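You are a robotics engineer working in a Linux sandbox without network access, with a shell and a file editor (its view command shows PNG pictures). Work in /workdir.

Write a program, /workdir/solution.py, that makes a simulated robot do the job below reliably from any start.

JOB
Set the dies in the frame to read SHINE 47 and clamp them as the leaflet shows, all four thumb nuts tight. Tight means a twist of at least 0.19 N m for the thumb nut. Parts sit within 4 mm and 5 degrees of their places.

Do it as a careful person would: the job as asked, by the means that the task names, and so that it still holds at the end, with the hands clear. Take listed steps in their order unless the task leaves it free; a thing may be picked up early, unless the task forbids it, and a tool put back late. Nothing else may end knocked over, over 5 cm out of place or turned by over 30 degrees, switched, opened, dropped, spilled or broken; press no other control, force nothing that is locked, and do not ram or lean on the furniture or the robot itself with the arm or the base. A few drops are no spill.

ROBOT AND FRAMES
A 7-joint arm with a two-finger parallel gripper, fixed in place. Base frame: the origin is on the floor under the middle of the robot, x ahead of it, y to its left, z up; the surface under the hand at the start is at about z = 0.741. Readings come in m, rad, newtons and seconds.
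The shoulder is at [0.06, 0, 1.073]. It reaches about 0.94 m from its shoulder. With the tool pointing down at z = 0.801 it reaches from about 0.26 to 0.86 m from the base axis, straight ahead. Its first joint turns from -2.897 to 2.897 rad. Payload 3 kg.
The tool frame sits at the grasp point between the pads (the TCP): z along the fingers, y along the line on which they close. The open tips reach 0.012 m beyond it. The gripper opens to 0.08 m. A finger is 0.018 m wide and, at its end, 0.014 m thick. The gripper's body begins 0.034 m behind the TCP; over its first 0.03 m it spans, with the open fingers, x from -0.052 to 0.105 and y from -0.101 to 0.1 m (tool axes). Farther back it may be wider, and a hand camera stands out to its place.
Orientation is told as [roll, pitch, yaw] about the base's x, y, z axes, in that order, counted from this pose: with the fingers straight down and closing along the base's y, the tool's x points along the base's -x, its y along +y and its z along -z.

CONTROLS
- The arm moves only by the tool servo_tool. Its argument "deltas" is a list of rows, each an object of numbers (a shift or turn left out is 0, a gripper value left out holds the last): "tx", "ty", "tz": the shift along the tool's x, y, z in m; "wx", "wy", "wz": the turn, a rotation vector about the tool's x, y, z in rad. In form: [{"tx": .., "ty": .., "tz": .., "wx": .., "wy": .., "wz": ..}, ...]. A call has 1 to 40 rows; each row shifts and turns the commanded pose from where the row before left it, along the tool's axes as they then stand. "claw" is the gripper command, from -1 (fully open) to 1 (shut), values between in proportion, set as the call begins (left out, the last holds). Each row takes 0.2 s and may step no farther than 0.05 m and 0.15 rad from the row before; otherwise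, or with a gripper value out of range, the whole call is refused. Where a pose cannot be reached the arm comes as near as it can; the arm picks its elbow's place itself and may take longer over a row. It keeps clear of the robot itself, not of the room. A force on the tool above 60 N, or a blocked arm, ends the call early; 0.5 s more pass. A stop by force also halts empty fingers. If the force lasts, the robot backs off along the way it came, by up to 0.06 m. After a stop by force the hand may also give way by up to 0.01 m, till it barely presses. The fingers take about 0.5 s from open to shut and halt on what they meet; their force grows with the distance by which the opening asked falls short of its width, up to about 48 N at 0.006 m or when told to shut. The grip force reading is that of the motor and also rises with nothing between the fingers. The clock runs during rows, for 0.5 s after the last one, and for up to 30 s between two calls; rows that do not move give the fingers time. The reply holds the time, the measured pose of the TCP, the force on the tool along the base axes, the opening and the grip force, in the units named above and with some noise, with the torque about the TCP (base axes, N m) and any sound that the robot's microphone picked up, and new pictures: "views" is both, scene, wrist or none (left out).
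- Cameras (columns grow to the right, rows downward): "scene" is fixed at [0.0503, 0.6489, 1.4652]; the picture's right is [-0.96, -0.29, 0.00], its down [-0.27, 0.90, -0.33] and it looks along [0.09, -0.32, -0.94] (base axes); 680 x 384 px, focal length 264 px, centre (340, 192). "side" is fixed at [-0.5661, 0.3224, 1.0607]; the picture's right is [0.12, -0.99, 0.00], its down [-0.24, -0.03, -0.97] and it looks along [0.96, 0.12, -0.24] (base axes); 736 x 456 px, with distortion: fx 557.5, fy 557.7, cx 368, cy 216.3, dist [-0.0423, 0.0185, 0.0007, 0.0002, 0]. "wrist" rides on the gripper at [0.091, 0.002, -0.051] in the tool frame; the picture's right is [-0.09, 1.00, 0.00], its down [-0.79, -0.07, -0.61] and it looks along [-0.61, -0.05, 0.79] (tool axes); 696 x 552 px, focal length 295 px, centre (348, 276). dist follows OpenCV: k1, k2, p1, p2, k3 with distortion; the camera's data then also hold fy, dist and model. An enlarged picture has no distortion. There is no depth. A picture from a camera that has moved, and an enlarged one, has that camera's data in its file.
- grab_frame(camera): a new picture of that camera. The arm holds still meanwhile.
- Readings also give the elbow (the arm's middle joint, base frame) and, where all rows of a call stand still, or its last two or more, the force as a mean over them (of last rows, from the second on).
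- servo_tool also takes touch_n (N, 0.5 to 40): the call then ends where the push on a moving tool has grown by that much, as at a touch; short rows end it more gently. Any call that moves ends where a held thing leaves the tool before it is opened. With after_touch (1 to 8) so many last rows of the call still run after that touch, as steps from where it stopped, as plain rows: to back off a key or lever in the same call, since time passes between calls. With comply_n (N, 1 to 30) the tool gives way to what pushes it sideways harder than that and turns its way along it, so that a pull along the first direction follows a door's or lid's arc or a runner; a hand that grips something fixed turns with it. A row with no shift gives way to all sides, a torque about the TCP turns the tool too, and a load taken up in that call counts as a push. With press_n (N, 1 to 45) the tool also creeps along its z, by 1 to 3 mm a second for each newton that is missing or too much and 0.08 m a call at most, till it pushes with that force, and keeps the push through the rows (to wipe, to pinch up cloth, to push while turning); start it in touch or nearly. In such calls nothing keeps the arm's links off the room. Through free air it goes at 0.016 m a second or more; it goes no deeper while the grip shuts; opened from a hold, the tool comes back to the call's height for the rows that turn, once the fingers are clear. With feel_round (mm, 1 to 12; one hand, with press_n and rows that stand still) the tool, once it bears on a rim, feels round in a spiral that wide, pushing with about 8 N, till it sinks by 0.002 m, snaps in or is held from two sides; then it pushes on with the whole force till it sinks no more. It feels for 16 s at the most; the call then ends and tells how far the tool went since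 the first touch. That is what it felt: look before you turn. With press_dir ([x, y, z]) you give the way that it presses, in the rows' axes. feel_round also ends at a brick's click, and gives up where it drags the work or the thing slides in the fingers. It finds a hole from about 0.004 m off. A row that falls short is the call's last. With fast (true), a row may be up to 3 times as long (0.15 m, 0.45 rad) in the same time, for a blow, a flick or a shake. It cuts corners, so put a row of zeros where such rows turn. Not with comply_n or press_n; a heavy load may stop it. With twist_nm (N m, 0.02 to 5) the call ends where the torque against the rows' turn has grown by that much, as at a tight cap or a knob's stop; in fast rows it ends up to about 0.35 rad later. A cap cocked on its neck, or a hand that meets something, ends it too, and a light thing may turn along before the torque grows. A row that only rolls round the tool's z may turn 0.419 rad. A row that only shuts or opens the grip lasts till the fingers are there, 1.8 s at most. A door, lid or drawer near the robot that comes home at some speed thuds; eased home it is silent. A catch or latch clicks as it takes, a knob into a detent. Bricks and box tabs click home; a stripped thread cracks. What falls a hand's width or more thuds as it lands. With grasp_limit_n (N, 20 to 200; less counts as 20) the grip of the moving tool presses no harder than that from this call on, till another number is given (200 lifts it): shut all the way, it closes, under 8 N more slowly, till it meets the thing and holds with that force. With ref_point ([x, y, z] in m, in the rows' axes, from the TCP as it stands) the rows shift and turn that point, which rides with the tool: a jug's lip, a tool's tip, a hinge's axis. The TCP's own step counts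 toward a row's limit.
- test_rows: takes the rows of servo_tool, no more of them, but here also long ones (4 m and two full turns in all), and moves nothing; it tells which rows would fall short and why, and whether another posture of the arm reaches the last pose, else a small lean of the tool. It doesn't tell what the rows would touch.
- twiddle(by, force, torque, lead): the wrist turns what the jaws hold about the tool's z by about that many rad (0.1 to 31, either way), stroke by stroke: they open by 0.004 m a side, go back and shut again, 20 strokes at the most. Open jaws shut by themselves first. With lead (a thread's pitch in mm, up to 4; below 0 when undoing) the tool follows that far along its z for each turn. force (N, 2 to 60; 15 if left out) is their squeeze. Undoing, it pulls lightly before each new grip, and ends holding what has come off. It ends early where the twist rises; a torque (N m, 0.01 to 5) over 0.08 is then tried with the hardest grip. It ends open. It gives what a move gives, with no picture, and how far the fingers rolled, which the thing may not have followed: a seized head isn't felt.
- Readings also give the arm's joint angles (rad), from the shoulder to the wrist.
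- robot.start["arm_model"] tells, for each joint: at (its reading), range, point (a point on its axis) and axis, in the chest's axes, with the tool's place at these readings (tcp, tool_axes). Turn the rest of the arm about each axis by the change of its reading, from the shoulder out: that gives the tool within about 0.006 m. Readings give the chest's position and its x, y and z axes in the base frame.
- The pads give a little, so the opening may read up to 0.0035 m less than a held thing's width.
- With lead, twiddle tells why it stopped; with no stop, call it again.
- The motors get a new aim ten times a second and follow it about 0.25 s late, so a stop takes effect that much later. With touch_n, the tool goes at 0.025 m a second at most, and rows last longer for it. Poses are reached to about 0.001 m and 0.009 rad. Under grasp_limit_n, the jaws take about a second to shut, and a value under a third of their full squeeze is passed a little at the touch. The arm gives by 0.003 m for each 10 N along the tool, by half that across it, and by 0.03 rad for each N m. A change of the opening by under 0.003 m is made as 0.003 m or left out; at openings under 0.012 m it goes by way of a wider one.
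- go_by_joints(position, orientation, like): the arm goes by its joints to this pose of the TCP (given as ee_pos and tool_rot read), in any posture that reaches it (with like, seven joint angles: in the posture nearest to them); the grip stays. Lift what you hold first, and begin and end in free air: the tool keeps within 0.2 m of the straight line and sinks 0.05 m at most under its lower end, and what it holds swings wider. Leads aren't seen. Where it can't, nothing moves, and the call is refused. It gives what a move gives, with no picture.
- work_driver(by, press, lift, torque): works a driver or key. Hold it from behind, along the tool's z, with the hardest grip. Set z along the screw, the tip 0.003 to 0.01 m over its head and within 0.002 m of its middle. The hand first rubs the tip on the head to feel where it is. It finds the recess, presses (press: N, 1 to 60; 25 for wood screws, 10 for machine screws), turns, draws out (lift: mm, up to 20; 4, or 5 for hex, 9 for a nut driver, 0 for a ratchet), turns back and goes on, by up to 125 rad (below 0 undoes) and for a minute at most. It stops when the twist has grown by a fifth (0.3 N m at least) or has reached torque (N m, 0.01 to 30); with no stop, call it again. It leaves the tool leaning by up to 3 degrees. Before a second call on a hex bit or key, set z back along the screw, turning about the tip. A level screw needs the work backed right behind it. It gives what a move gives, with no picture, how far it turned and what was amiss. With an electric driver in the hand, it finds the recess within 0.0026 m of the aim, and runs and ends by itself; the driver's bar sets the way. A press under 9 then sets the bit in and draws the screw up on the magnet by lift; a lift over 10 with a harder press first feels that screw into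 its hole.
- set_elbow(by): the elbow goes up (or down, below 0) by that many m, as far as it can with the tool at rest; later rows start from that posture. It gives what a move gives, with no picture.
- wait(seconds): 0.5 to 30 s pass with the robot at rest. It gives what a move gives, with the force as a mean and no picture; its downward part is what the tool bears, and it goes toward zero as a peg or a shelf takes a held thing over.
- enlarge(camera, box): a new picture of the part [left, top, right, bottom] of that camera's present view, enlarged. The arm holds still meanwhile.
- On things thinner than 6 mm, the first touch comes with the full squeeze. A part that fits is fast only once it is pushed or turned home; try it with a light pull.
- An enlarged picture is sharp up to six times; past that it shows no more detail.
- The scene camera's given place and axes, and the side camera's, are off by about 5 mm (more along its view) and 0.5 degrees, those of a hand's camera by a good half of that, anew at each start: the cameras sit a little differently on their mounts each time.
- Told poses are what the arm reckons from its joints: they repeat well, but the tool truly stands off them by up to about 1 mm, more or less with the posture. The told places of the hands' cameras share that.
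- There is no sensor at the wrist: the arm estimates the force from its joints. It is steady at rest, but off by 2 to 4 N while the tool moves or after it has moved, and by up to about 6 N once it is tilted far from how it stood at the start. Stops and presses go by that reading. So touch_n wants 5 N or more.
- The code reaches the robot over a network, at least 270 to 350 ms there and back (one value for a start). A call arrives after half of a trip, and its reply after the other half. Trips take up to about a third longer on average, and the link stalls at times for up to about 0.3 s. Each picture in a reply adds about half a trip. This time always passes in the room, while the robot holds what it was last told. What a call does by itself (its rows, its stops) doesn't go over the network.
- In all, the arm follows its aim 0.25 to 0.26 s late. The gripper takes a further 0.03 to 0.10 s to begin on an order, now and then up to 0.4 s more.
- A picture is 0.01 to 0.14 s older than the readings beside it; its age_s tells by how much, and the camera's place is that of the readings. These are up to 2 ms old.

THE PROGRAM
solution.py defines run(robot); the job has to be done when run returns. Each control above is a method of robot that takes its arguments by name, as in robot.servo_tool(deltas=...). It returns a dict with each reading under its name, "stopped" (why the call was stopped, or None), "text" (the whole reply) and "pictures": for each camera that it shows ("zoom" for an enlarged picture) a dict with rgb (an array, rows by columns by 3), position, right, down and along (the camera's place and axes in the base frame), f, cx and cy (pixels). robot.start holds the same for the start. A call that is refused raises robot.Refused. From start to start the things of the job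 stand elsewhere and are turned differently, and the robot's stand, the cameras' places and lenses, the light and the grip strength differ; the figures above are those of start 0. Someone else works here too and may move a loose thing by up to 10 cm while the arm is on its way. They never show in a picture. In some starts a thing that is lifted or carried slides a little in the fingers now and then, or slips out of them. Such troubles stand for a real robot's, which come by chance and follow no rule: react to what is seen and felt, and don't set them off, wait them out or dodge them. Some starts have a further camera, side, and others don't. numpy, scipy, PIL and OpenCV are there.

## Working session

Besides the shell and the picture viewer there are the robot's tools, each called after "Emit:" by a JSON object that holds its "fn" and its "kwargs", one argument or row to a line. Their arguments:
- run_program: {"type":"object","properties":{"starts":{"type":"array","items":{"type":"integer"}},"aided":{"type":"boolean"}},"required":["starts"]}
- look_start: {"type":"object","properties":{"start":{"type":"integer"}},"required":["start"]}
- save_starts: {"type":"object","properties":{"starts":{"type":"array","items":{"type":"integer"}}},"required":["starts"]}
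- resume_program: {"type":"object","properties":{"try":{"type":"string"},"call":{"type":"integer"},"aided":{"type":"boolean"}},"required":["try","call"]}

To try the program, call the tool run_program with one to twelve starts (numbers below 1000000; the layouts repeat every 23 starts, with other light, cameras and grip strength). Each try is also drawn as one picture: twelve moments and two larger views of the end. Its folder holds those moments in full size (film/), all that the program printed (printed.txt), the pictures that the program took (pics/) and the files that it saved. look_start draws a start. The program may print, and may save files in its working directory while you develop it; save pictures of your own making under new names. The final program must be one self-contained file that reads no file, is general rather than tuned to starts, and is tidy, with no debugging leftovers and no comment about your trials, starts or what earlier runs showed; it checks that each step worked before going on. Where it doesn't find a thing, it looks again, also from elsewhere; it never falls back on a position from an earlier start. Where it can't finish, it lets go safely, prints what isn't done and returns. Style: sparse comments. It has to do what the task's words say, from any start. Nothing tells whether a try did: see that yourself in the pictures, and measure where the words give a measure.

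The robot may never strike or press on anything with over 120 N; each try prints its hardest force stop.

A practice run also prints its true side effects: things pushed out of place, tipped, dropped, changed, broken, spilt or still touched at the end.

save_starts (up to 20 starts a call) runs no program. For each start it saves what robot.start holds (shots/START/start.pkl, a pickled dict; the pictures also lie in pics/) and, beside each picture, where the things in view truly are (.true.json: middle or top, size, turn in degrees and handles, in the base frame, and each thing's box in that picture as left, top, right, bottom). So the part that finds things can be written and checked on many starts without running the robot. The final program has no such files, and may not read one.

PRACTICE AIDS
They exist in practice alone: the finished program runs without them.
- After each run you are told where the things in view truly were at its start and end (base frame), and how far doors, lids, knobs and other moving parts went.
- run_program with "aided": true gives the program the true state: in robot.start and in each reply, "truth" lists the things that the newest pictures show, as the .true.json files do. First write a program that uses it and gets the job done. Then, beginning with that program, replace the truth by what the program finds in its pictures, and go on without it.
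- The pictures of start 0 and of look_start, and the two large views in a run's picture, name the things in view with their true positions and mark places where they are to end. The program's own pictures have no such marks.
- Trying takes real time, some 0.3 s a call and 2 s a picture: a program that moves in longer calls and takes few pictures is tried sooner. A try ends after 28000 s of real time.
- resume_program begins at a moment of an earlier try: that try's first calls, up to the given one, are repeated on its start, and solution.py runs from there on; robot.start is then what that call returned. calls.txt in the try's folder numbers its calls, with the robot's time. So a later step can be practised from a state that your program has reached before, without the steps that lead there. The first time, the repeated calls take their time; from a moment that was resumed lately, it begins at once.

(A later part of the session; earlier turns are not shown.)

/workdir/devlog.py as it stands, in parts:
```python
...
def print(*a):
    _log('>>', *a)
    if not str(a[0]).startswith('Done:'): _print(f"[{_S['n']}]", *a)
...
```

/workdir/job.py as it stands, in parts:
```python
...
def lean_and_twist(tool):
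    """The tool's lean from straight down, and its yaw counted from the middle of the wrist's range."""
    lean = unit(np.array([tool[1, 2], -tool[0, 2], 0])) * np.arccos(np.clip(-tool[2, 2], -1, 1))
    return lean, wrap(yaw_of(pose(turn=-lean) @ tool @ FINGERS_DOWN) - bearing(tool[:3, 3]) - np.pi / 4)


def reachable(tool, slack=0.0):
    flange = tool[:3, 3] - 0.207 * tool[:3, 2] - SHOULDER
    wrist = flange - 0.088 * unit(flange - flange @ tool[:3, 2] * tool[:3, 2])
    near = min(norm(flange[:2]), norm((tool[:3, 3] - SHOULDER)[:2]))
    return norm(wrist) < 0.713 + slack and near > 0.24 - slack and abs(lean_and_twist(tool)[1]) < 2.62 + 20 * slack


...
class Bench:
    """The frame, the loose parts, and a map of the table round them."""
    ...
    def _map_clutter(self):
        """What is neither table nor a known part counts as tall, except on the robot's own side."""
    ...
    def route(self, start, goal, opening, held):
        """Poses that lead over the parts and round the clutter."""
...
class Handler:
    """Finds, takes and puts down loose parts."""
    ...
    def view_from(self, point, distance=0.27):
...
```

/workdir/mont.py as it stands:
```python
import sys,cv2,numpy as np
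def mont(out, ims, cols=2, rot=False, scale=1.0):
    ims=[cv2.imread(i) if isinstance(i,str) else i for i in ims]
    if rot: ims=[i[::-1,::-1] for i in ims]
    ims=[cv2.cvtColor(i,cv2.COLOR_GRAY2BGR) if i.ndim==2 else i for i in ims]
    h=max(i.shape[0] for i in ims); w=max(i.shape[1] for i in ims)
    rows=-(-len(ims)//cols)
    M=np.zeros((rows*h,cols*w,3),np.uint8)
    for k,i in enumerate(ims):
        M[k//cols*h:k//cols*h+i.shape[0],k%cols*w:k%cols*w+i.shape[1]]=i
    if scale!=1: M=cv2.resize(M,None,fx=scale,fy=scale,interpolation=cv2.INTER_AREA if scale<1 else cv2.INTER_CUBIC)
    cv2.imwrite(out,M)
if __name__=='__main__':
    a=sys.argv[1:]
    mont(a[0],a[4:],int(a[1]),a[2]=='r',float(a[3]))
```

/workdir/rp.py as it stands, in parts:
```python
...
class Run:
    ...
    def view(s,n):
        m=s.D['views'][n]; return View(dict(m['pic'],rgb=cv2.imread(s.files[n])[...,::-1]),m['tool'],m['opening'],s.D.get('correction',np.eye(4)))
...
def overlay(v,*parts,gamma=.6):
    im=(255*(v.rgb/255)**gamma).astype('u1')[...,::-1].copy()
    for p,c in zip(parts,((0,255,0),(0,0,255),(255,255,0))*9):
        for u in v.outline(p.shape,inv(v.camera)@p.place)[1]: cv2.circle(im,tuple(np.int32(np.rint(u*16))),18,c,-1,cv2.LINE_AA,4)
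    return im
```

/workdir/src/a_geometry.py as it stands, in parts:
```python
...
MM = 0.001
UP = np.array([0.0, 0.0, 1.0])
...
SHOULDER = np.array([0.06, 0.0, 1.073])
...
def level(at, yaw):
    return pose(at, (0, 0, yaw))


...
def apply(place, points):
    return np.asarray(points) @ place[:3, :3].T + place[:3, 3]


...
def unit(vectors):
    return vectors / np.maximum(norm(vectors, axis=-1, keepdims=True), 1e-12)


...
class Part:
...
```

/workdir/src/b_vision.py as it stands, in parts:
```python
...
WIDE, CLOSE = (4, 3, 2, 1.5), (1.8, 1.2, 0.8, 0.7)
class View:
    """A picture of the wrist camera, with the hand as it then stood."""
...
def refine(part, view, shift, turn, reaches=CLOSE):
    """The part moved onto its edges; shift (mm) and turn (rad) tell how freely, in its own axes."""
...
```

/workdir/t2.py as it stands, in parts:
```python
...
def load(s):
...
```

Emit:
{"fn": "run_program", "kwargs": {
  "starts": [0,1,3,9],
  "aided": true
}}

```text
start 0: the program ran to its end; ended at 378 s after 196 calls; force stops 0; side effects: none; picture: runs/016_start0/film.png
truly, at the start (base frame, m): letter s die middle [0.298, 0.571, 0.752], turned 121.0 degrees; letter h die middle [0.02, 0.517, 0.752], turned -97.0 degrees; letter i die middle [0.102, 0.339, 0.752], turned 6.0 degrees; letter n die middle [0.132, 0.615, 0.752], turned 11.0 degrees; letter e die middle [0.582, 0.492, 0.752], turned -107.0 degrees; die spacer middle [-0.022, 0.32, 0.752], turned -97.0 degrees; figure four die middle [0.642, 0.34, 0.752], turned 158.0 degrees; figure seven die middle [0.743, 0.523, 0.752], turned 120.0 degrees; clamp bar middle [0.391, 0.29, 0.746], turned -4.0 degrees; clamp bar middle [0.376, 0.363, 0.746], turned 5.0 degrees; thumb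 nut middle [0.183, 0.614, 0.75], turned -94.0 degrees; thumb nut middle [0.555, 0.412, 0.75], turned -176.0 degrees; thumb nut middle [0.143, 0.476, 0.75], turned -132.0 degrees; thumb nut middle [0.513, 0.552, 0.75], turned -2.0 degrees; letter f die middle [-0.089, 0.399, 0.752], turned -41.0 degrees; leaflet middle [0.311, 0.769, 0.876], turned -7.0 degrees
truly, at the end (base frame, m): letter s die middle [0.23, 0.475, 0.76], turned 176.0 degrees; letter h die middle [0.265, 0.473, 0.76], turned -4.0 degrees; letter i die middle [0.3, 0.471, 0.76], turned -4.0 degrees; letter n die middle [0.335, 0.468, 0.76], turned -4.0 degrees; letter e die middle [0.37, 0.465, 0.76], turned -4.0 degrees; die spacer middle [-0.022, 0.32, 0.752], turned -97.0 degrees; figure four die middle [0.425, 0.461, 0.76], turned -4.0 degrees; figure seven die middle [0.563, 0.462, 0.756], turned 38.0 degrees; clamp bar middle [0.391, 0.29, 0.746], turned -4.0 degrees; clamp bar middle [0.376, 0.363, 0.746], turned 5.0 degrees; thumb nut middle [0.183, 0.614, 0.75], turned -94.0 degrees; thumb nut middle [0.555, 0.412, 0.75], turned -176.0 degrees; thumb nut middle [0.143, 0.476, 0.75], turned -132.0 degrees; thumb nut middle [0.513, 0.552, 0.75], turned -2.0 degrees; leaflet middle [0.311, 0.769, 0.876], turned -7.0 degrees
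[167] 7: the 7 slipped out; trying again
[172] 7: the hand fell short of its pose; trying again
[175] 7: the hand fell short of its pose; trying again
[178] 7: the hand fell short of its pose; trying again
[181] 7: the hand fell short of its pose; trying again
[184] 7: the hand fell short of its pose; trying again
[187] 7: the hand fell short of its pose; trying again
[190] 7: the hand fell short of its pose; trying again
[193] 7: the hand fell short of its pose; trying again
[193] Stopped: no success with the 7. Not done: setting 7, closing up 47, setting the spacer, checking the row, laying the back bar, laying the front bar, fitting the back left nut, fitting the back right nut, fitting the front right nut, fitting the front left nut, tightening the back left nut, tightening the back right nut, tightening the front right nut, tightening the front left nut

start 1: the program ran to its end; ended at 310 s after 160 calls; force stops 0; side effects: none; picture: runs/016_start1/film.png
truly, at the start (base frame, m): letter s die middle [0.659, 0.596, 0.754], turned 62.0 degrees; letter h die middle [0.223, 0.516, 0.754], turned 162.0 degrees; letter i die middle [0.09, 0.706, 0.754], turned -79.0 degrees; letter n die middle [0.681, 0.488, 0.754], turned -8.0 degrees; letter e die middle [0.764, 0.53, 0.754], turned 98.0 degrees; die spacer middle [0.13, 0.451, 0.754], turned 36.0 degrees; figure four die middle [0.508, 0.347, 0.754], turned 98.0 degrees; figure seven die middle [0.107, 0.626, 0.754], turned -62.0 degrees; clamp bar middle [0.225, 0.338, 0.748], turned -170.0 degrees; clamp bar middle [0.454, 0.438, 0.748], turned -1.0 degrees; thumb nut middle [0.321, 0.613, 0.752], turned -67.0 degrees; thumb nut middle [0.183, 0.44, 0.752], turned 72.0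 degrees; thumb nut middle [0.367, 0.589, 0.752], turned 164.0 degrees; thumb nut middle [0.515, 0.65, 0.752], turned -154.0 degrees; letter f die middle [0.005, 0.471, 0.754], turned 57.0 degrees
truly, at the end (base frame, m): letter s die middle [0.312, 0.516, 0.761], turned -179.0 degrees; letter h die middle [0.343, 0.516, 0.761], turned -179.0 degrees; letter i die middle [0.375, 0.516, 0.761], turned 1.0 degrees; letter n die middle [0.407, 0.517, 0.761], turned 1.0 degrees; letter e die middle [0.764, 0.53, 0.754], turned 98.0 degrees; die spacer middle [0.13, 0.451, 0.754], turned 36.0 degrees; figure four die middle [0.508, 0.347, 0.754], turned 98.0 degrees; figure seven die middle [0.107, 0.626, 0.754], turned -62.0 degrees; clamp bar middle [0.225, 0.338, 0.748], turned -170.0 degrees; clamp bar middle [0.454, 0.438, 0.748], turned -1.0 degrees; thumb nut middle [0.321, 0.613, 0.752], turned -67.0 degrees; thumb nut middle [0.183, 0.44, 0.752], turned 72.0 degrees; thumb nut middle [0.367, 0.589, 0.752], turned 164.0 degrees; thumb nut middle [0.515, 0.65, 0.752], turned -154.0 degrees; leaflet middle [0.419, 0.849, 0.881], turned -3.0 degrees; figure one die middle [0.755, 0.412, 0.754], turned 23.0 degrees
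[130] E: the hand fell short of its pose; trying again
[133] E: the hand fell short of its pose; trying again
[136] E: the hand fell short of its pose; trying again
[139] E: the hand fell short of its pose; trying again
[142] E: the hand fell short of its pose; trying again
[145] E: the hand fell short of its pose; trying again
[148] E: the hand fell short of its pose; trying again
[151] E: the hand fell short of its pose; trying again
[154] E: the hand fell short of its pose; trying again
[157] E: the hand fell short of its pose; trying again
[157] Stopped: no success with the E. Not done: setting E, setting 4, setting 7, closing up 47, setting the spacer, checking the row, laying the back bar, laying the front bar, fitting the back left nut, fitting the back right nut, fitting the front right nut, fitting the front left nut, tightening the back left nut, tightening the back right nut, tightening the front right nut, tightening the front left nut

start 3: the program ran to its end; ended at 1878 s after 763 calls; force stops 0; side effects: none; picture: runs/016_start3/film.png
truly, at the start (base frame, m): letter s die middle [0.126, 0.528, 0.753], turned 160.0 degrees; letter h die middle [0.402, 0.611, 0.753], turned -39.0 degrees; letter i die middle [0.236, 0.586, 0.753], turned 134.0 degrees; letter n die middle [0.336, 0.749, 0.753], turned 97.0 degrees; letter e die middle [0.537, 0.182, 0.753], turned 130.0 degrees; die spacer middle [0.516, 0.039, 0.753], turned 122.0 degrees; figure four die middle [0.755, 0.183, 0.753], turned -73.0 degrees; figure seven die middle [0.642, 0.173, 0.753], turned -34.0 degrees; clamp bar middle [0.392, 0.179, 0.747], turned 117.0 degrees; clamp bar middle [0.319, 0.398, 0.747], turned -61.0 degrees; thumb nut middle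 [0.426, 0.523, 0.751], turned -34.0 degrees; thumb nut middle [0.632, 0.356, 0.751], turned -77.0 degrees; thumb nut middle [0.498, 0.519, 0.751], turned 15.0 degrees; thumb nut middle [0.469, 0.481, 0.751], turned -35.0 degrees; letter f die middle [0.124, 0.683, 0.753], turned -49.0 degrees
truly, at the end (base frame, m): letter s die middle [0.376, 0.478, 0.761], turned 128.0 degrees; letter h die middle [0.396, 0.451, 0.761], turned -52.0 degrees; letter i die middle [0.417, 0.425, 0.761], turned 128.0 degrees; letter n die middle [0.437, 0.399, 0.761], turned 128.0 degrees; letter e die middle [0.458, 0.373, 0.761], turned -52.0 degrees; die spacer middle [0.475, 0.35, 0.761], turned 128.0 degrees; figure four die middle [0.492, 0.329, 0.761], turned -52.0 degrees; figure seven die middle [0.513, 0.303, 0.761], turned -52.0 degrees; clamp bar middle [0.477, 0.415, 0.763], turned 128.0 degrees; clamp bar middle [0.411, 0.364, 0.763], turned -52.0 degrees; thumb nut middle [0.426, 0.523, 0.751], turned -34.0 degrees; thumb nut middle [0.632, 0.356, 0.751], turned -77.0 degrees; thumb nut middle [0.498, 0.519, 0.751], turned 15.0 degrees; thumb nut middle [0.469, 0.481, 0.751], turned -35.0 degrees; leaflet middle [0.697, 0.614, 0.883], turned -51.0 degrees
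[153] 7: the 7 slipped out; trying again
[154] 7: the 7 slipped out; trying again
[292] nut: the nut is not to be found; trying again
[344] nut: the nut is not to be found; trying again
[396] nut: the nut is not to be found; trying again
[448] nut: the nut is not to be found; trying again
[500] nut: the nut is not to be found; trying again
[552] nut: the nut is not to be found; trying again
[604] nut: the nut is not to be found; trying again
[656] nut: the nut is not to be found; trying again
[708] nut: the nut is not to be found; trying again
[760] nut: the nut is not to be found; trying again
[760] Stopped: no success with the nut. Not done: fitting the back left nut, fitting the back right nut, fitting the front right nut, fitting the front left nut, tightening the back left nut, tightening the back right nut, tightening the front right nut, tightening the front left nut

start 9: the program ran to its end; ended at 162 s after 81 calls; force stops 0; side effects: none; picture: runs/016_start9/film.png
truly, at the start (base frame, m): letter s die middle [0.456, 0.766, 0.745], turned -62.0 degrees; letter h die middle [0.573, 0.098, 0.745], turned 53.0 degrees; letter i die middle [0.635, 0.205, 0.745], turned -50.0 degrees; letter n die middle [0.793, 0.295, 0.745], turned 48.0 degrees; letter e die middle [0.492, 0.568, 0.745], turned 30.0 degrees; die spacer middle [0.513, 0.204, 0.745], turned -138.0 degrees; figure four die middle [0.627, 0.496, 0.745], turned -24.0 degrees; figure seven die middle [0.315, 0.577, 0.745], turned 147.0 degrees; clamp bar middle [0.353, 0.371, 0.739], turned -41.0 degrees; clamp bar middle [0.458, 0.359, 0.739], turned -44.0 degrees; thumb nut middle [0.662, 0.459, 0.743], turned 175.0 degrees; thumb nut middle [0.507, 0.64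, 0.743], turned 146.0 degrees; thumb nut middle [0.694, 0.373, 0.743], turned 130.0 degrees; thumb nut middle [0.657, 0.308, 0.743], turned -48.0 degrees; letter f die middle [0.213, 0.596, 0.745], turned -43.0 degrees
truly, at the end (base frame, m): letter s die middle [0.496, 0.84, 0.745], turned -63.0 degrees; letter h die middle [0.573, 0.098, 0.745], turned 53.0 degrees; letter i die middle [0.635, 0.205, 0.745], turned -50.0 degrees; letter n die middle [0.793, 0.295, 0.745], turned 48.0 degrees; letter e die middle [0.492, 0.568, 0.745], turned 30.0 degrees; die spacer middle [0.513, 0.204, 0.745], turned -138.0 degrees; figure four die middle [0.627, 0.496, 0.745], turned -24.0 degrees; figure seven die middle [0.315, 0.577, 0.745], turned 147.0 degrees; clamp bar middle [0.353, 0.371, 0.739], turned -41.0 degrees; clamp bar middle [0.458, 0.359, 0.739], turned -44.0 degrees; thumb nut middle [0.662, 0.459, 0.743], turned 175.0 degrees; thumb nut middle [0.507, 0.64, 0.743], turned 146.0 degrees; thumb nut middle [0.694, 0.373, 0.743], turned 130.0 degrees; thumb nut middle [0.657, 0.308, 0.743], turned -48.0 degrees; leaflet middle [0.735, 0.641, 0.859], turned -41.0 degrees; letter f die middle [0.213, 0.596, 0.745], turned -43.0 degrees
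[49] S: the S is not where it was expected; trying again
[54] S: the hand fell short of its pose; trying again
[57] S: the hand fell short of its pose; trying again
[60] S: the hand fell short of its pose; trying again
[63] S: the hand fell short of its pose; trying again
[66] S: the hand fell short of its pose; trying again
[69] S: the hand fell short of its pose; trying again
[72] S: the hand fell short of its pose; trying again
[75] S: the hand fell short of its pose; trying again
[78] S: the hand fell short of its pose; trying again
[78] Stopped: no success with the S. Not done: setting S, setting H, setting I, setting N, setting E, setting 4, setting 7, closing up 47, setting the spacer, checking the row, laying the back bar, laying the front bar, fitting the back left nut, fitting the back right nut, fitting the front right nut, fitting the front left nut, tightening the back left nut, tightening the back right nut, tightening the front right nut, tightening the front left nut
```

```bash
cd /workdir; (cut -c1-200 runs/016_start0/log.txt | sed -n '/Done: setting 4/,$p' | head -12; echo; cut -c1-200 runs/016_start1/log.txt | sed -n '/Done: setting N/,$p' | head -5; echo; cut -c1-200 runs/016_start9/log.txt | head -12; echo;  cut -c1-220 runs/016_start3/log.txt | sed -n '1p;/Done: setting 4/,$p' | head -56); tail -qn1 runs/016*/log.txt
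```

```text
[146 268s] >> Done: setting 4
[148 272s]  scan + 1[406.3 -99.7 -0.1] - 1[406.4 -99.5  0.2]
[149 272s]  measure 7 [390.5  85.4   0.3] yaw 124.3 tilt 0.0 d [-0.4  0.7  0.6] q 0.89
[149 272s]  grasp 7 cost 21.3 final False r 0.860 [-0.  25.7 19.1] yaw -90.0 tilt 14.9
[151 276s]  measure 7 [390.2  85.2   0.5] yaw 124.4 tilt 0.0 d [0.  0.4 0.1] q 0.80
[154 282s]  seized 7 w 34.8/35.0
[156 286s]  ease True [-0.5 -0.6 -0.5] [-0.8, 0.7, 0.1]
[158 290s]  set down [335.2  20.7   0.5] yaw 124.2 tilt 0.2
[161 292s]  measure 7 [336.3  20.6   0.4] yaw 123.7 tilt 0.0 d [-0.6 -0.8 -0.1] q 0.95
[161 292s]  grasp 7 cost 0.1 final True r 0.777 [ 0.   0.  23.3] yaw 0.0 tilt 0.0
[163 299s]  measure 7 [335.9  20.8   0.7] yaw 123.8 tilt 0.0 d [0.3 0.2 0.2] q 0.87
[166 305s]  seized 7 w 63.5/63.8

[128 239s] >> Done: setting N
[130 250s] >> E: the hand fell short of its pose; trying again
[133 257s] >> E: the hand fell short of its pose; trying again
[136 263s] >> E: the hand fell short of its pose; trying again
[139 269s] >> E: the hand fell short of its pose; trying again

[44 69s] frame [505.9 420.1 733.9] yaw -47.30 S 0.9864 q 0.96 cal [-3.2  2.  -3.9] [-3.1  7.  -3.1] parts 147EFHINSbbnnnns
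[47 82s]  measure S [-288.4  198.1   -0.3] yaw 165.2 tilt 0.0 d [-0.6 -0.2 -0.1] q 0.94
[47 82s]  grasp S cost 24.4 final False r 0.863 [-0.  26.3 19.5] yaw -90.0 tilt 22.3
[49 87s]  measure S [-288.3  198.7   -0.2] yaw 163.9 tilt 0.0 d [ 0.  -0.6  0.2] q 0.05
[49 87s] >> S: the S is not where it was expected; trying again
[53 95s]  scan + S[-315.2 277.8  -0.2] - S[-288.4 198.1  -0.3]
[54 98s] >> S: the hand fell short of its pose; trying again
[57 103s] >> S: the hand fell short of its pose; trying again
[60 112s] >> S: the hand fell short of its pose; trying again
[63 120s] >> S: the hand fell short of its pose; trying again
[66 127s] >> S: the hand fell short of its pose; trying again
[69 134s] >> S: the hand fell short of its pose; trying again

[42 59s] frame [444.8 389.8 742.7] yaw -51.92 S 0.9795 q 0.94 cal [-2.2  1.4  5.2] [ 2.5  5.  -1.8] parts 147EFHINSbbnnnns
[143 263s] >> Done: setting 4
[145 269s]  scan + spacer[ 320.4 -159.9  0.1] - spacer[ 320.5 -159.5  0. ]
[146 269s]  measure 7 [292.3  21.8   0.1] yaw 18.5 tilt 0.0 d [-0.2 -0.4  0.2] q 0.76
[146 269s]  grasp 7 cost 0.3 final True r 0.608 [ 0.   0.  22.8] yaw 180.0 tilt 0.0
[148 276s]  measure 7 [291.7  21.8  -0.1] yaw 18.4 tilt 0.0 d [-0.6  0.2 -0.2] q 0.86
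[152 283s]  seized 7 w 60.2/60.7
[153 286s] servo_tool {} -> stopped in row 12: the held thing left the tool; the command [0.512, 0.3038, 0.8057] [1.1, 0.3, -1.1] w 0.0171  
[153 286s] >> 7: the 7 slipped out; trying again
[154 289s] >> 7: the 7 slipped out; trying again
[158 298s]  scan + 7[ 97.4 -28.6 20.3] 1[419.5 -94.9  0.4] spacer[ 320.5 -160.1  -0. ] - spacer[ 320.4 -159.9  0.1] 1[418.7 -94.8  0.4] 7[211.1 34.2 15.3]
[160 302s]  scan + 7[ 99.6 -25.9 19.9] bar[ 133.8 -170.9  0.2] - 7[ 97.4 -28.6 20.3] bar[ 133.3 -171.  -0.2]
[161 302s]  measure 7 [ 99.1 -26.2  24.1] yaw 90.6 tilt 11.4 d [-0.   1.2  4.2] q 0.92 | 0.50>0.92 [-0.3  1.6  4.8][10.7 -3.9  0.7] TAKEN
[161 302s]  grasp 7 cost 0.1 final True r 0.517 [ 0.   0.  22.8] yaw 0.0 tilt 0.0
[163 306s]  measure 7 [ 99.  -26.3  24. ] yaw 90.8 tilt 11.0 d [-0.2  0.  -0.2] q 0.85 | 0.17>0.85 [-0.8  0.1  0.6][10.3 -3.7  0.3] TAKEN
[166 312s]  seized 7 w 60.2/60.7
[168 317s]  hold 7 moved 0.0 | 0.89>0.87 [ 0.  -0.2  0.4][ 0. -0. -0.] | 0.89>0.91 [ 0.2 -0.2  0.3][ 0.  -0.2 -0. ]
[171 322s]  ease True [ 0.8  0.4 -0.3] [0.9, -0.3, 0.0]
[174 326s]  measure 7 [111.2   0.4   8.3] yaw 0.2 tilt 0.0 d [ 0.1 -0.1 -0.2] q 0.77 | 0.77>0.85 [-0. -0. -0.][-0.   0.7 -0.2]
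[174 326s] >> Done: setting 7
[176 331s]  scan + 4[69.9 0.3 7.2] - 4[73.6 0.1 7.7]
[177 331s]  measure 4 [70.   0.1  7.9] yaw -0.9 tilt 0.0 d [ 0.1 -0.2  0.7] q 0.71 | 0.71>0.76 [-0.   0.  -0.2][ 0.2  0.4 -0. ]
[177 331s]  grasp 4 cost 0.4 final True r 0.543 [ 0.   0.  22.8] yaw 180.0 tilt 0.0
[179 338s]  measure 4 [69.4  0.3  8.3] yaw -1.0 tilt 0.0 d [-0.6  0.2  0.4] q 0.76 | 0.76>0.78 [ 0. -0.  0.][ 0.2 -0.5 -0. ]
[182 344s]  seized 4 w 60.2/60.7
[183 346s]  ease True [-1.2  0.1 -0.4] [-1.7, 1.1, -0.2]
[186 349s]  measure 4 [77.2  0.6  8.1] yaw -0.4 tilt 0.0 d [-0.   0.3 -0.2] q 0.78 | 0.78>0.80 [ 0.1 -0.   0.1][ 0.2 -0.5 -0.1]
[186 349s] >> Done: closing up 47
[189 355s]  measure spacer [ 320.  -159.5    0. ] yaw 173.7 tilt 0.0 d [ 0.5 -0.5  0.1] q 0.64
[189 355s]  grasp spacer cost 0.2 final True r 0.458 [ 0.   0.  22.8] yaw 0.0 tilt 0.0
[191 362s]  measure spacer [ 319.8 -159.4    0.1] yaw 173.8 tilt 0.0 d [ 0.3 -0.2  0.1] q 0.78
[194 368s]  seized spacer w 59.5/60.7
[196 372s]  hold spacer moved 0.0 | 0.94>0.94 [ 0.  -0.2  0.4][-0.  0.  0.] | 0.94>0.95 [-0.  -0.2  0.4][ 0.  -0.1  0. ]
[202 382s]  measure spacer [49.7 -0.1  8.2] yaw -179.9 tilt 0.0 d [-0.2 -0.   0.3] q 0.78 | 0.78>0.93 [-0.1  0.1  0.1][-0.3  0.7 -0.4]
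[202 382s] >> Done: setting the spacer
[204 387s]  measure S [-111.6    0.1    7.5] yaw -179.8 tilt 0.0 d [-0.4 -0.5  0.1] q 0.78 | 0.78>0.86 [ 0.6 -0.3 -1.7][-0.1  1.1  0. ]
[204 387s]  measure H [-78.2   0.2   7.6] yaw -179.8 tilt 0.0 d [ 1.  -0.3  0.4] q 0.72 | 0.72>0.82 [-0.1 -0.  -0.6][0.9 1.8 0.2]
[204 387s]  measure I [-44.7   1.3   4.1] yaw 179.8 tilt 2.8 d [-0.3 -1.6 -3.6] q 0.90 | 0.79>0.90 [ 0.4 -0.7 -3.6][-1.9  2.1 -0.6] TAKEN
[206 390s]  scan + nut[142.8 127.2 -0. ] - nut[142.8 126.6 -0.1]
[207 390s]  measure I [-44.8   0.4   8.2] yaw 180.0 tilt 0.0 d [-0.2 -0.6  0.5] q 0.88 | 0.88>0.87 [-0.1  0.   0.1][ 0.1  1.2 -0. ]
[207 390s]  measure N [-11.4  -0.1   7.6] yaw 180.0 tilt 0.0 d [ 0.2 -0.7  0.2] q 0.82 | 0.82>0.89 [-0.5 -0.2 -1.5][-0.5  3.4 -0.2]
[207 390s]  measure E [22.   0.1  7.6] yaw -0.1 tilt 0.0 d [ 0.2  0.3 -0.9] q 0.89 | 0.89>0.95 [ 0.8  0.3 -1.8][ 1.3 -4.3 -0.1]
[207 390s]  measure 7 [111.5   0.6   7.5] yaw 0.0 tilt 0.0 d [ 0.3  0.1 -0.8] q 0.97 | 0.97>0.98 [ 0.1  0.1 -0.6][0.3 1.2 0.1]
[207 390s]  measure 4 [77.7  0.5  7.8] yaw 0.3 tilt 0.0 d [ 0.4 -0.1 -0.3] q 0.92 | 0.92>0.95 [ 0.8  0.1 -0.8][ 0.  -3.8 -0.3]
[207 390s]  measure spacer [50.1 -0.4  8.2] yaw 179.9 tilt 0.0 d [-0.4  0.3  0. ] q 0.89 | 0.89>0.88 [1.  0.  5.5][-2.6  2.6  0.4]
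[207 390s] >> Done: checking the row
[210 395s]  measure bar [ 133.5 -170.8    0.1] yaw 168.8 tilt 0.0 d [ 0.3 -0.  -0.1] q 1.00
[210 395s]  grasp bar cost 0.1 final True r 0.378 [ 0.   0.  15.4] yaw 0.0 tilt 0.0
[212 401s]  measure bar [ 133.4 -170.9   -0.4] yaw 168.9 tilt 0.0 d [ 0.1  0.1 -0.5] q 0.88
[216 410s]  seized bar w 19.2/19.6
[218 414s]  hold bar moved 0.0 | 0.00>0.00 [ 0.  0. -1.][0. 0. 0.] | 0.00>0.00 [-0. -0. -0.][ 0.  -4.6  0. ]
[221 418s]  hold bar moved 0.0 | 0.00>0.00 [-0. -0. -1.][-0.  0.  0.] | 0.00>0.00 [-0. -0.  0.][ 0.  -4.6  0. ]
[224 423s]  measure bar [ 0.  42.5 16.1] yaw 179.9 tilt 0.0 d [-0.1 -0.1 -0. ] q 0.86 | 0.86>0.87 [-0.3 -0.1 -0.1][0.4 0.  0. ]
[224 423s] >> Done: laying the back bar
[226 427s]  scan + spacer[42.9 -9.4 25.5] nut[-68.9 122.8 -0. ] - nut[-69.2 122.6 -0. ]
[227 427s]  measure bar [-84.3 -93.    0.2] yaw 170.6 tilt 0.0 d [ 0.1 -0.3  0.2] q 1.00
cpu 19
cpu 18
cpu 713
cpu 11
```

```bash
cd /workdir && cut -c1-200 runs/016_start0/log.txt | grep -A3 "left the tool" | head; cut -c1-200 runs/016_start3/log.txt | sed -n '/Done: laying the front/,$p' | head -12; ls runs/016_start0/pics | tail -4; python3 - <<'EOF'
from rp import *
r=Run('016_start3')
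f=[x for x in r.fits if x[1]=='nut'][:2]
ims=[overlay(r.view(n),Part(r.shapes[k],b)) for t,k,n,a,b,q in f]
cv2.imwrite('v/a.png',np.hstack(ims))
EOF
```

```text
[167 308s] servo_tool {} -> stopped in row 14: the held thing left the tool; the command [0.5349, 0.4605, 0.8118] [-0.9, 0.3, 1.0] w 0.0  
[167 308s] >> 7: the 7 slipped out; trying again
[171 315s]  scan + 7[216.8 12.3 -0.1] - 7[188.  7.1 47.5]
[172 321s] >> 7: the hand fell short of its pose; trying again
[242 454s] >> Done: laying the front bar
[244 461s]  scan + nut[-69.1 122.4 -0. ] nut[-116.4  67.9  0.1] - nut[-68.9 122.8 -0. ] nut[-116.5  68.5  -0. ]
[245 461s]  measure nut [142.7 127.1  -0.2] yaw 52.8 tilt 0.0 d [-0.   0.  -0.2] q 0.43
[247 469s]  scan + nut[142.9 127.2 -0. ] - spacer[42.9 -9.4 25.5]
[249 475s]  scan + nut[-69.4 122.6 -0.1] - nut[-69.1 122.4 -0. ]
[250 475s]  measure nut [142.5 127.4  -0.2] yaw 52.2 tilt 0.0 d [-0.1  0.5 -0.1] q 0.38
[252 483s]  scan + nut[143. 127.4  0. ] - 
[254 489s]  scan + nut[-69.2 122.5 -0.1] - nut[-69.4 122.6 -0.1]
[255 489s]  measure nut [142.5 127.3  -0.3] yaw 52.4 tilt 0.0 d [-0.4  0.3 -0.3] q 0.38
[257 498s]  scan + nut[142.9 127.2  0. ] - 
[259 504s]  scan + nut[-69. 122.5 -0. ] nut[-116.4  68.   0.1] - nut[-69.2 122.5 -0.1] nut[-116.4  67.9  0.1]
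[260 504s]  measure nut [142.6 127.3  -0.3] yaw 51.7 tilt 0.0 d [-0.1  0.3 -0.3] q 0.41
198_zoom.json
198_zoom.png
207_wrist.json
207_wrist.png
```

View /workdir/v/a.png

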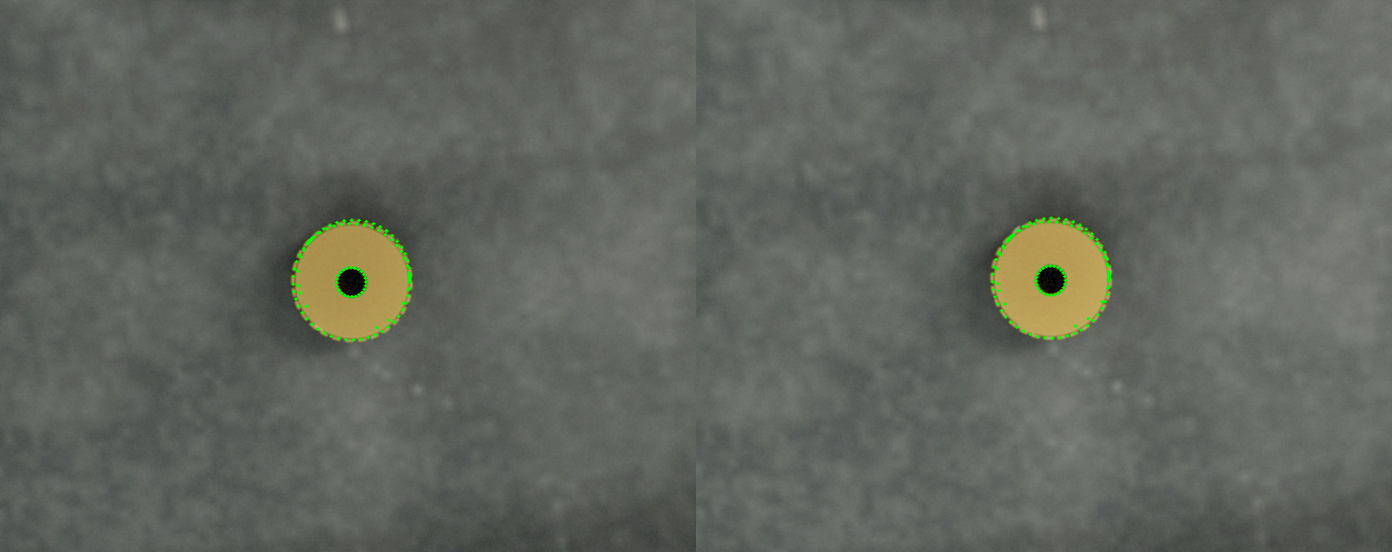

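```bash
cd /workdir && cat > t9.py <<'EOF'
from rp import *
r=Run('016_start3')
t,k,n,a,b,q=[x for x in r.fits if x[1]=='nut'][0]
v=r.view(n); A=cv2.resize(v.rgb[200:360,272:432],(480,480),interpolation=cv2.INTER_CUBIC)
D=pickle.load(open('runs/010_start0/exp.pkl','rb')); print([k for k in D if 'nut' in str(k) or 'tw' in str(k)])
G=pickle.load(open('runs/007_start0/geo.pkl','rb')); print([k for k in G if 'nut' in str(k)])
ims=[A]+[cv2.resize(D[k]['rgb'],(605,480)) for k in (('nut','w'),('tw3','w'))]
cv2.imwrite('v/a.png',np.hstack(ims).clip(0,255).astype('u1')[...,::-1])
EOF
python3 t9.py
```

```text
[('nut', 'w'), ('nut', 's'), ('nut', 'W'), ('nut', 'tool'), ('nut2', 'w'), ('nut2', 's'), ('nut2', 'W'), ('nut2', 'tool'), ('tw0', 'w'), ('tw0', 's'), ('tw0', 'W'), ('tw0', 'tool'), ('tw1', 'w'), ('tw1', 's'), ('tw1', 'W'), ('tw1', 'tool'), ('tw2', 'w'), ('tw2', 's'), ('tw2', 'W'), ('tw2', 'tool'), ('tw3', 'w'), ('tw3', 's'), ('tw3', 'W'), ('tw3', 'tool')]
[('thumb nut', 0, 20), ('thumb nut', 50, -22), ('thumb nut', -50, -22)]
```

View /workdir/v/a.png

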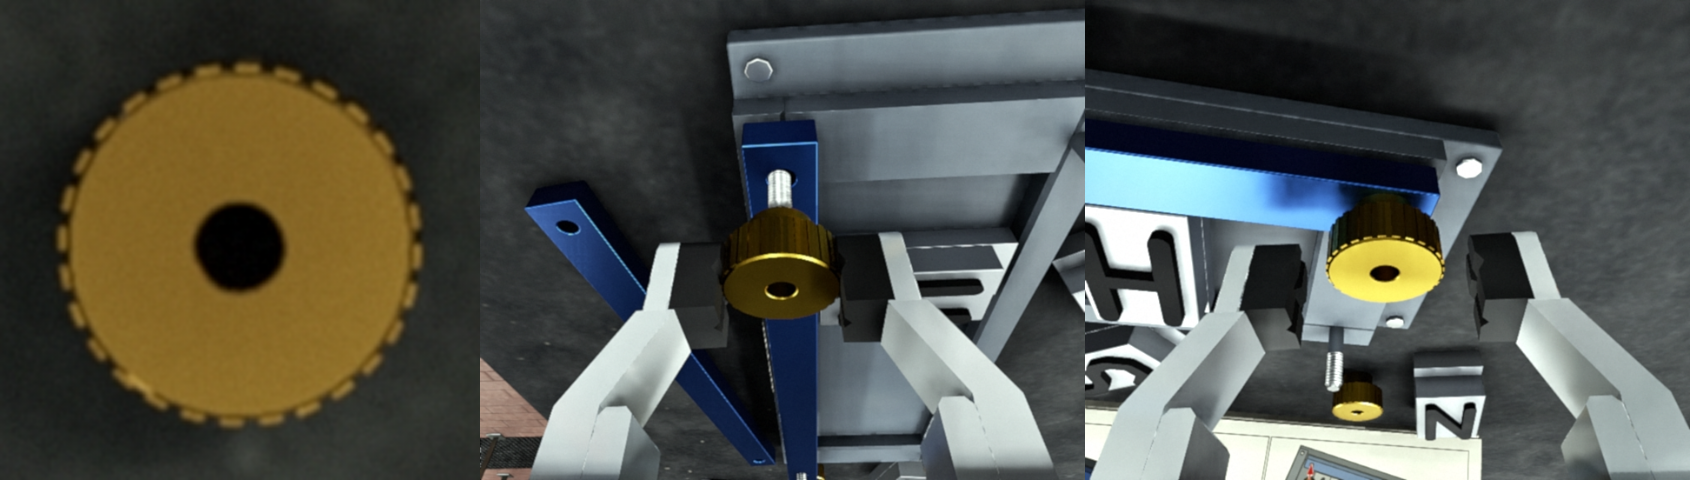

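```bash
cd /workdir && cat > t9.py <<'EOF'
from rp import *
r=Run('016_start3')
for t,k,n,a,b,q in [x for x in r.fits if x[1]=='nut'][:40:8]:
    v=r.view(n); p=Part(r.shapes[k],a)
    print(n,' | '.join(f"{(f.centre-p.centre)*1e3} {f.score:.2f}" for f in (refine(p,v,(2,2,.3),(0,0,0),R) for R in ((1.8,1.5,1.5),(2,2,2),(2.5,2.5,2.5),(3,3,3)))))
D=pickle.load(open('runs/010_start0/exp.pkl','rb')); r=Run('016_start0')
for k in ('nut','nut2','tw0','tw1','tw3'):
    T=D[k,'tool']; v=View(D[k,'w'],T,.026 if 'nut' in k else .036,r.D['correction']); sh=r.shapes['nut']
    p=Part(sh,level(T[:3,3]-UP*.0192,0) if 'nut' in k else r.frame@level(np.array([145*np.sign(apply(inv(r.frame),T[:3,3])[0]),43*np.sign(apply(inv(r.frame),T[:3,3])[1]),29])*sh.mm,0))
    print(k,' | '.join(f"{(f.centre-p.centre)*1e3} {f.score:.2f}" for f in (refine(p,v,(2,2,.5) if 'nut' in k else (.5,.5,3),(0,0,0),R) for R in (CLOSE,(1.8,1.5,1.5),(2,2,2),(2.5,2.5,2.5),(3,3,3)))))
EOF
python3 t9.py
```

```text
245 [-0.1  0.1 -0.1] 0.57 | [-0.1  0.1 -0.1] 0.58 | [-0.1  0.1 -0. ] 0.56 | [-0.1  0.1 -0. ] 0.57
285 [-0.5  0.3 -0.1] 0.58 | [-0.4  0.3 -0.1] 0.57 | [-0.4  0.3 -0. ] 0.56 | [-0.4  0.3 -0. ] 0.57
327 [-0.3  0.6 -0.1] 0.53 | [-0.3  0.7 -0.1] 0.53 | [-0.3  0.7 -0. ] 0.54 | [-0.3  0.7 -0. ] 0.56
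369 [-0.4  0.5 -0.1] 0.57 | [-0.4  0.6 -0.1] 0.61 | [-0.4  0.6 -0.1] 0.59 | [-0.4  0.5 -0. ] 0.58
411 [-0.7 -0.2 -0.1] 0.57 | [-0.7 -0.2 -0.1] 0.53 | [-0.7 -0.2 -0. ] 0.56 | [-0.7 -0.2 -0. ] 0.58Traceback (most recent call last):
  File "/workdir/t9.py", line 9, in <module>
    p=Part(sh,level(T[:3,3]-UP*.0192,0) if 'nut' in k else r.frame@level(np.array([145*np.sign(apply(inv(r.frame),T[:3,3])[0]),43*np.sign(apply(inv(r.frame),T[:3,3])[1]),29])*sh.mm,0))
                    ~^^^^^^
TypeError: tuple indices must be integers or slices, not tuple
```

```bash
cd /workdir && python3 - <<'EOF'
from rp import *
r=Run('016_start0'); v=r.view(171)
im=(255*(v.rgb/255)**.6).astype('u1')[...,::-1]
cv2.imwrite('v/a.png',cv2.resize(im[120:380,200:500],None,fx=2,fy=2,interpolation=cv2.INTER_CUBIC))
print([t for t in r.D['views'][171]['truth'] if 'seven' in t['name']])
EOF
```

```text
[{'name': 'figure seven die', 'centre': [0.563, 0.462, 0.756], 'size': [0.035, 0.082, 0.022], 'yaw': 38.0, 'tilt': 7, 'foot_top_z': [0.741, 0.772]}]
```

View /workdir/v/a.png

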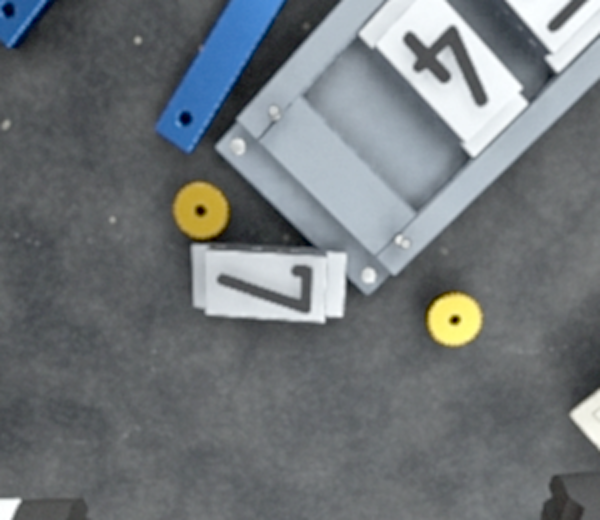

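```bash
cd /workdir && grep -E "^ *17[0-3]\b" runs/016_start0/calls.txt | cut -c1-250; python3 - <<'EOF'
from rp import *
np.set_printoptions(precision=3)
for name,n,pt in (('016_start0',171,(216.8,12.3,10)),('016_start9',53,(-315,278,10))):
    r=Run(name); v=r.view(n)
    class A: mount=inv(v.tool)@v.camera
    b=Bench.__new__(Bench); b.frame=Part(r.shapes['frame'],r.frame); b.parts=[Part(r.shapes[k],T,s) for k,T,s in r.D['parts0']]; b.height=r.frame[2,3]; b.mm=b.frame.shape.mm
    b.bare=np.unpackbits(r.D['bare'])[:401*401].reshape(401,401)>0; b._map_clutter()
    h=Handler(A,b); g=h.view_from(apply(r.frame,np.array(pt)*MM))
    for T in (v.tool,g):
        fl=T[:3,3]-.207*T[:3,2]-SHOULDER; w=fl-.088*unit(fl-fl@T[:3,2]*T[:3,2]); print(T[:3,3],lean_and_twist(T),norm(w),reachable(T))
    print([round(t[2,3],3) for t in b.route(v.tool,g,.08,None)])
EOF
```

```text
170 314.9 s servo_tool
171 315.3 s grab_frame
172 320.9 s servo_tool
173 322.6 s servo_tool
[0.545 0.481 0.986] (array([-0.275,  0.288,  0.   ]), np.float64(-0.7992675662935564)) 0.6962634883158616 True
[0.576 0.484 0.938] (array([-0.271,  0.294,  0.   ]), np.float64(-0.7955761438839986)) 0.7123902962307276 True
[np.float64(1.018), np.float64(1.049), np.float64(1.081), np.float64(1.081), np.float64(1.081), np.float64(1.081), np.float64(1.081), np.float64(1.081), np.float64(1.081), np.float64(1.081), np.float64(1.081), np.float64(1.081), np.float64(1.081), np.float64(1.081), np.float64(1.081), np.float64(1.081), np.float64(1.081), np.float64(1.045), np.float64(1.009), np.float64(0.974), np.float64(0.938)]
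[0.413 0.718 0.915] (array([ 0.045, -0.024,  0.   ]), np.float64(-0.8057227145401544)) 0.7028003965402871 True
[0.478 0.839 0.925] (array([-0.222,  0.115,  0.   ]), np.float64(-0.801897885432342)) 0.9064467081734133 False
[np.float64(0.954), np.float64(0.994), np.float64(1.034), np.float64(1.074), np.float64(1.074), np.float64(1.074), np.float64(1.074), np.float64(1.074), np.float64(1.074), np.float64(1.074), np.float64(1.074), np.float64(1.074), np.float64(1.074), np.float64(1.074), np.float64(1.074), np.float64(1.074), np.float64(1.074), np.float64(1.074), np.float64(1.074), np.float64(1.074), np.float64(1.074), np.float64(1.074), np.float64(1.074), np.float64(1.074), np.float64(1.074), np.float64(1.074), np.float64(1.074), np.float64(1.074), np.float64(1.037), np.float64(0.999), np.float64(0.962), np.float64(0.925)]
```

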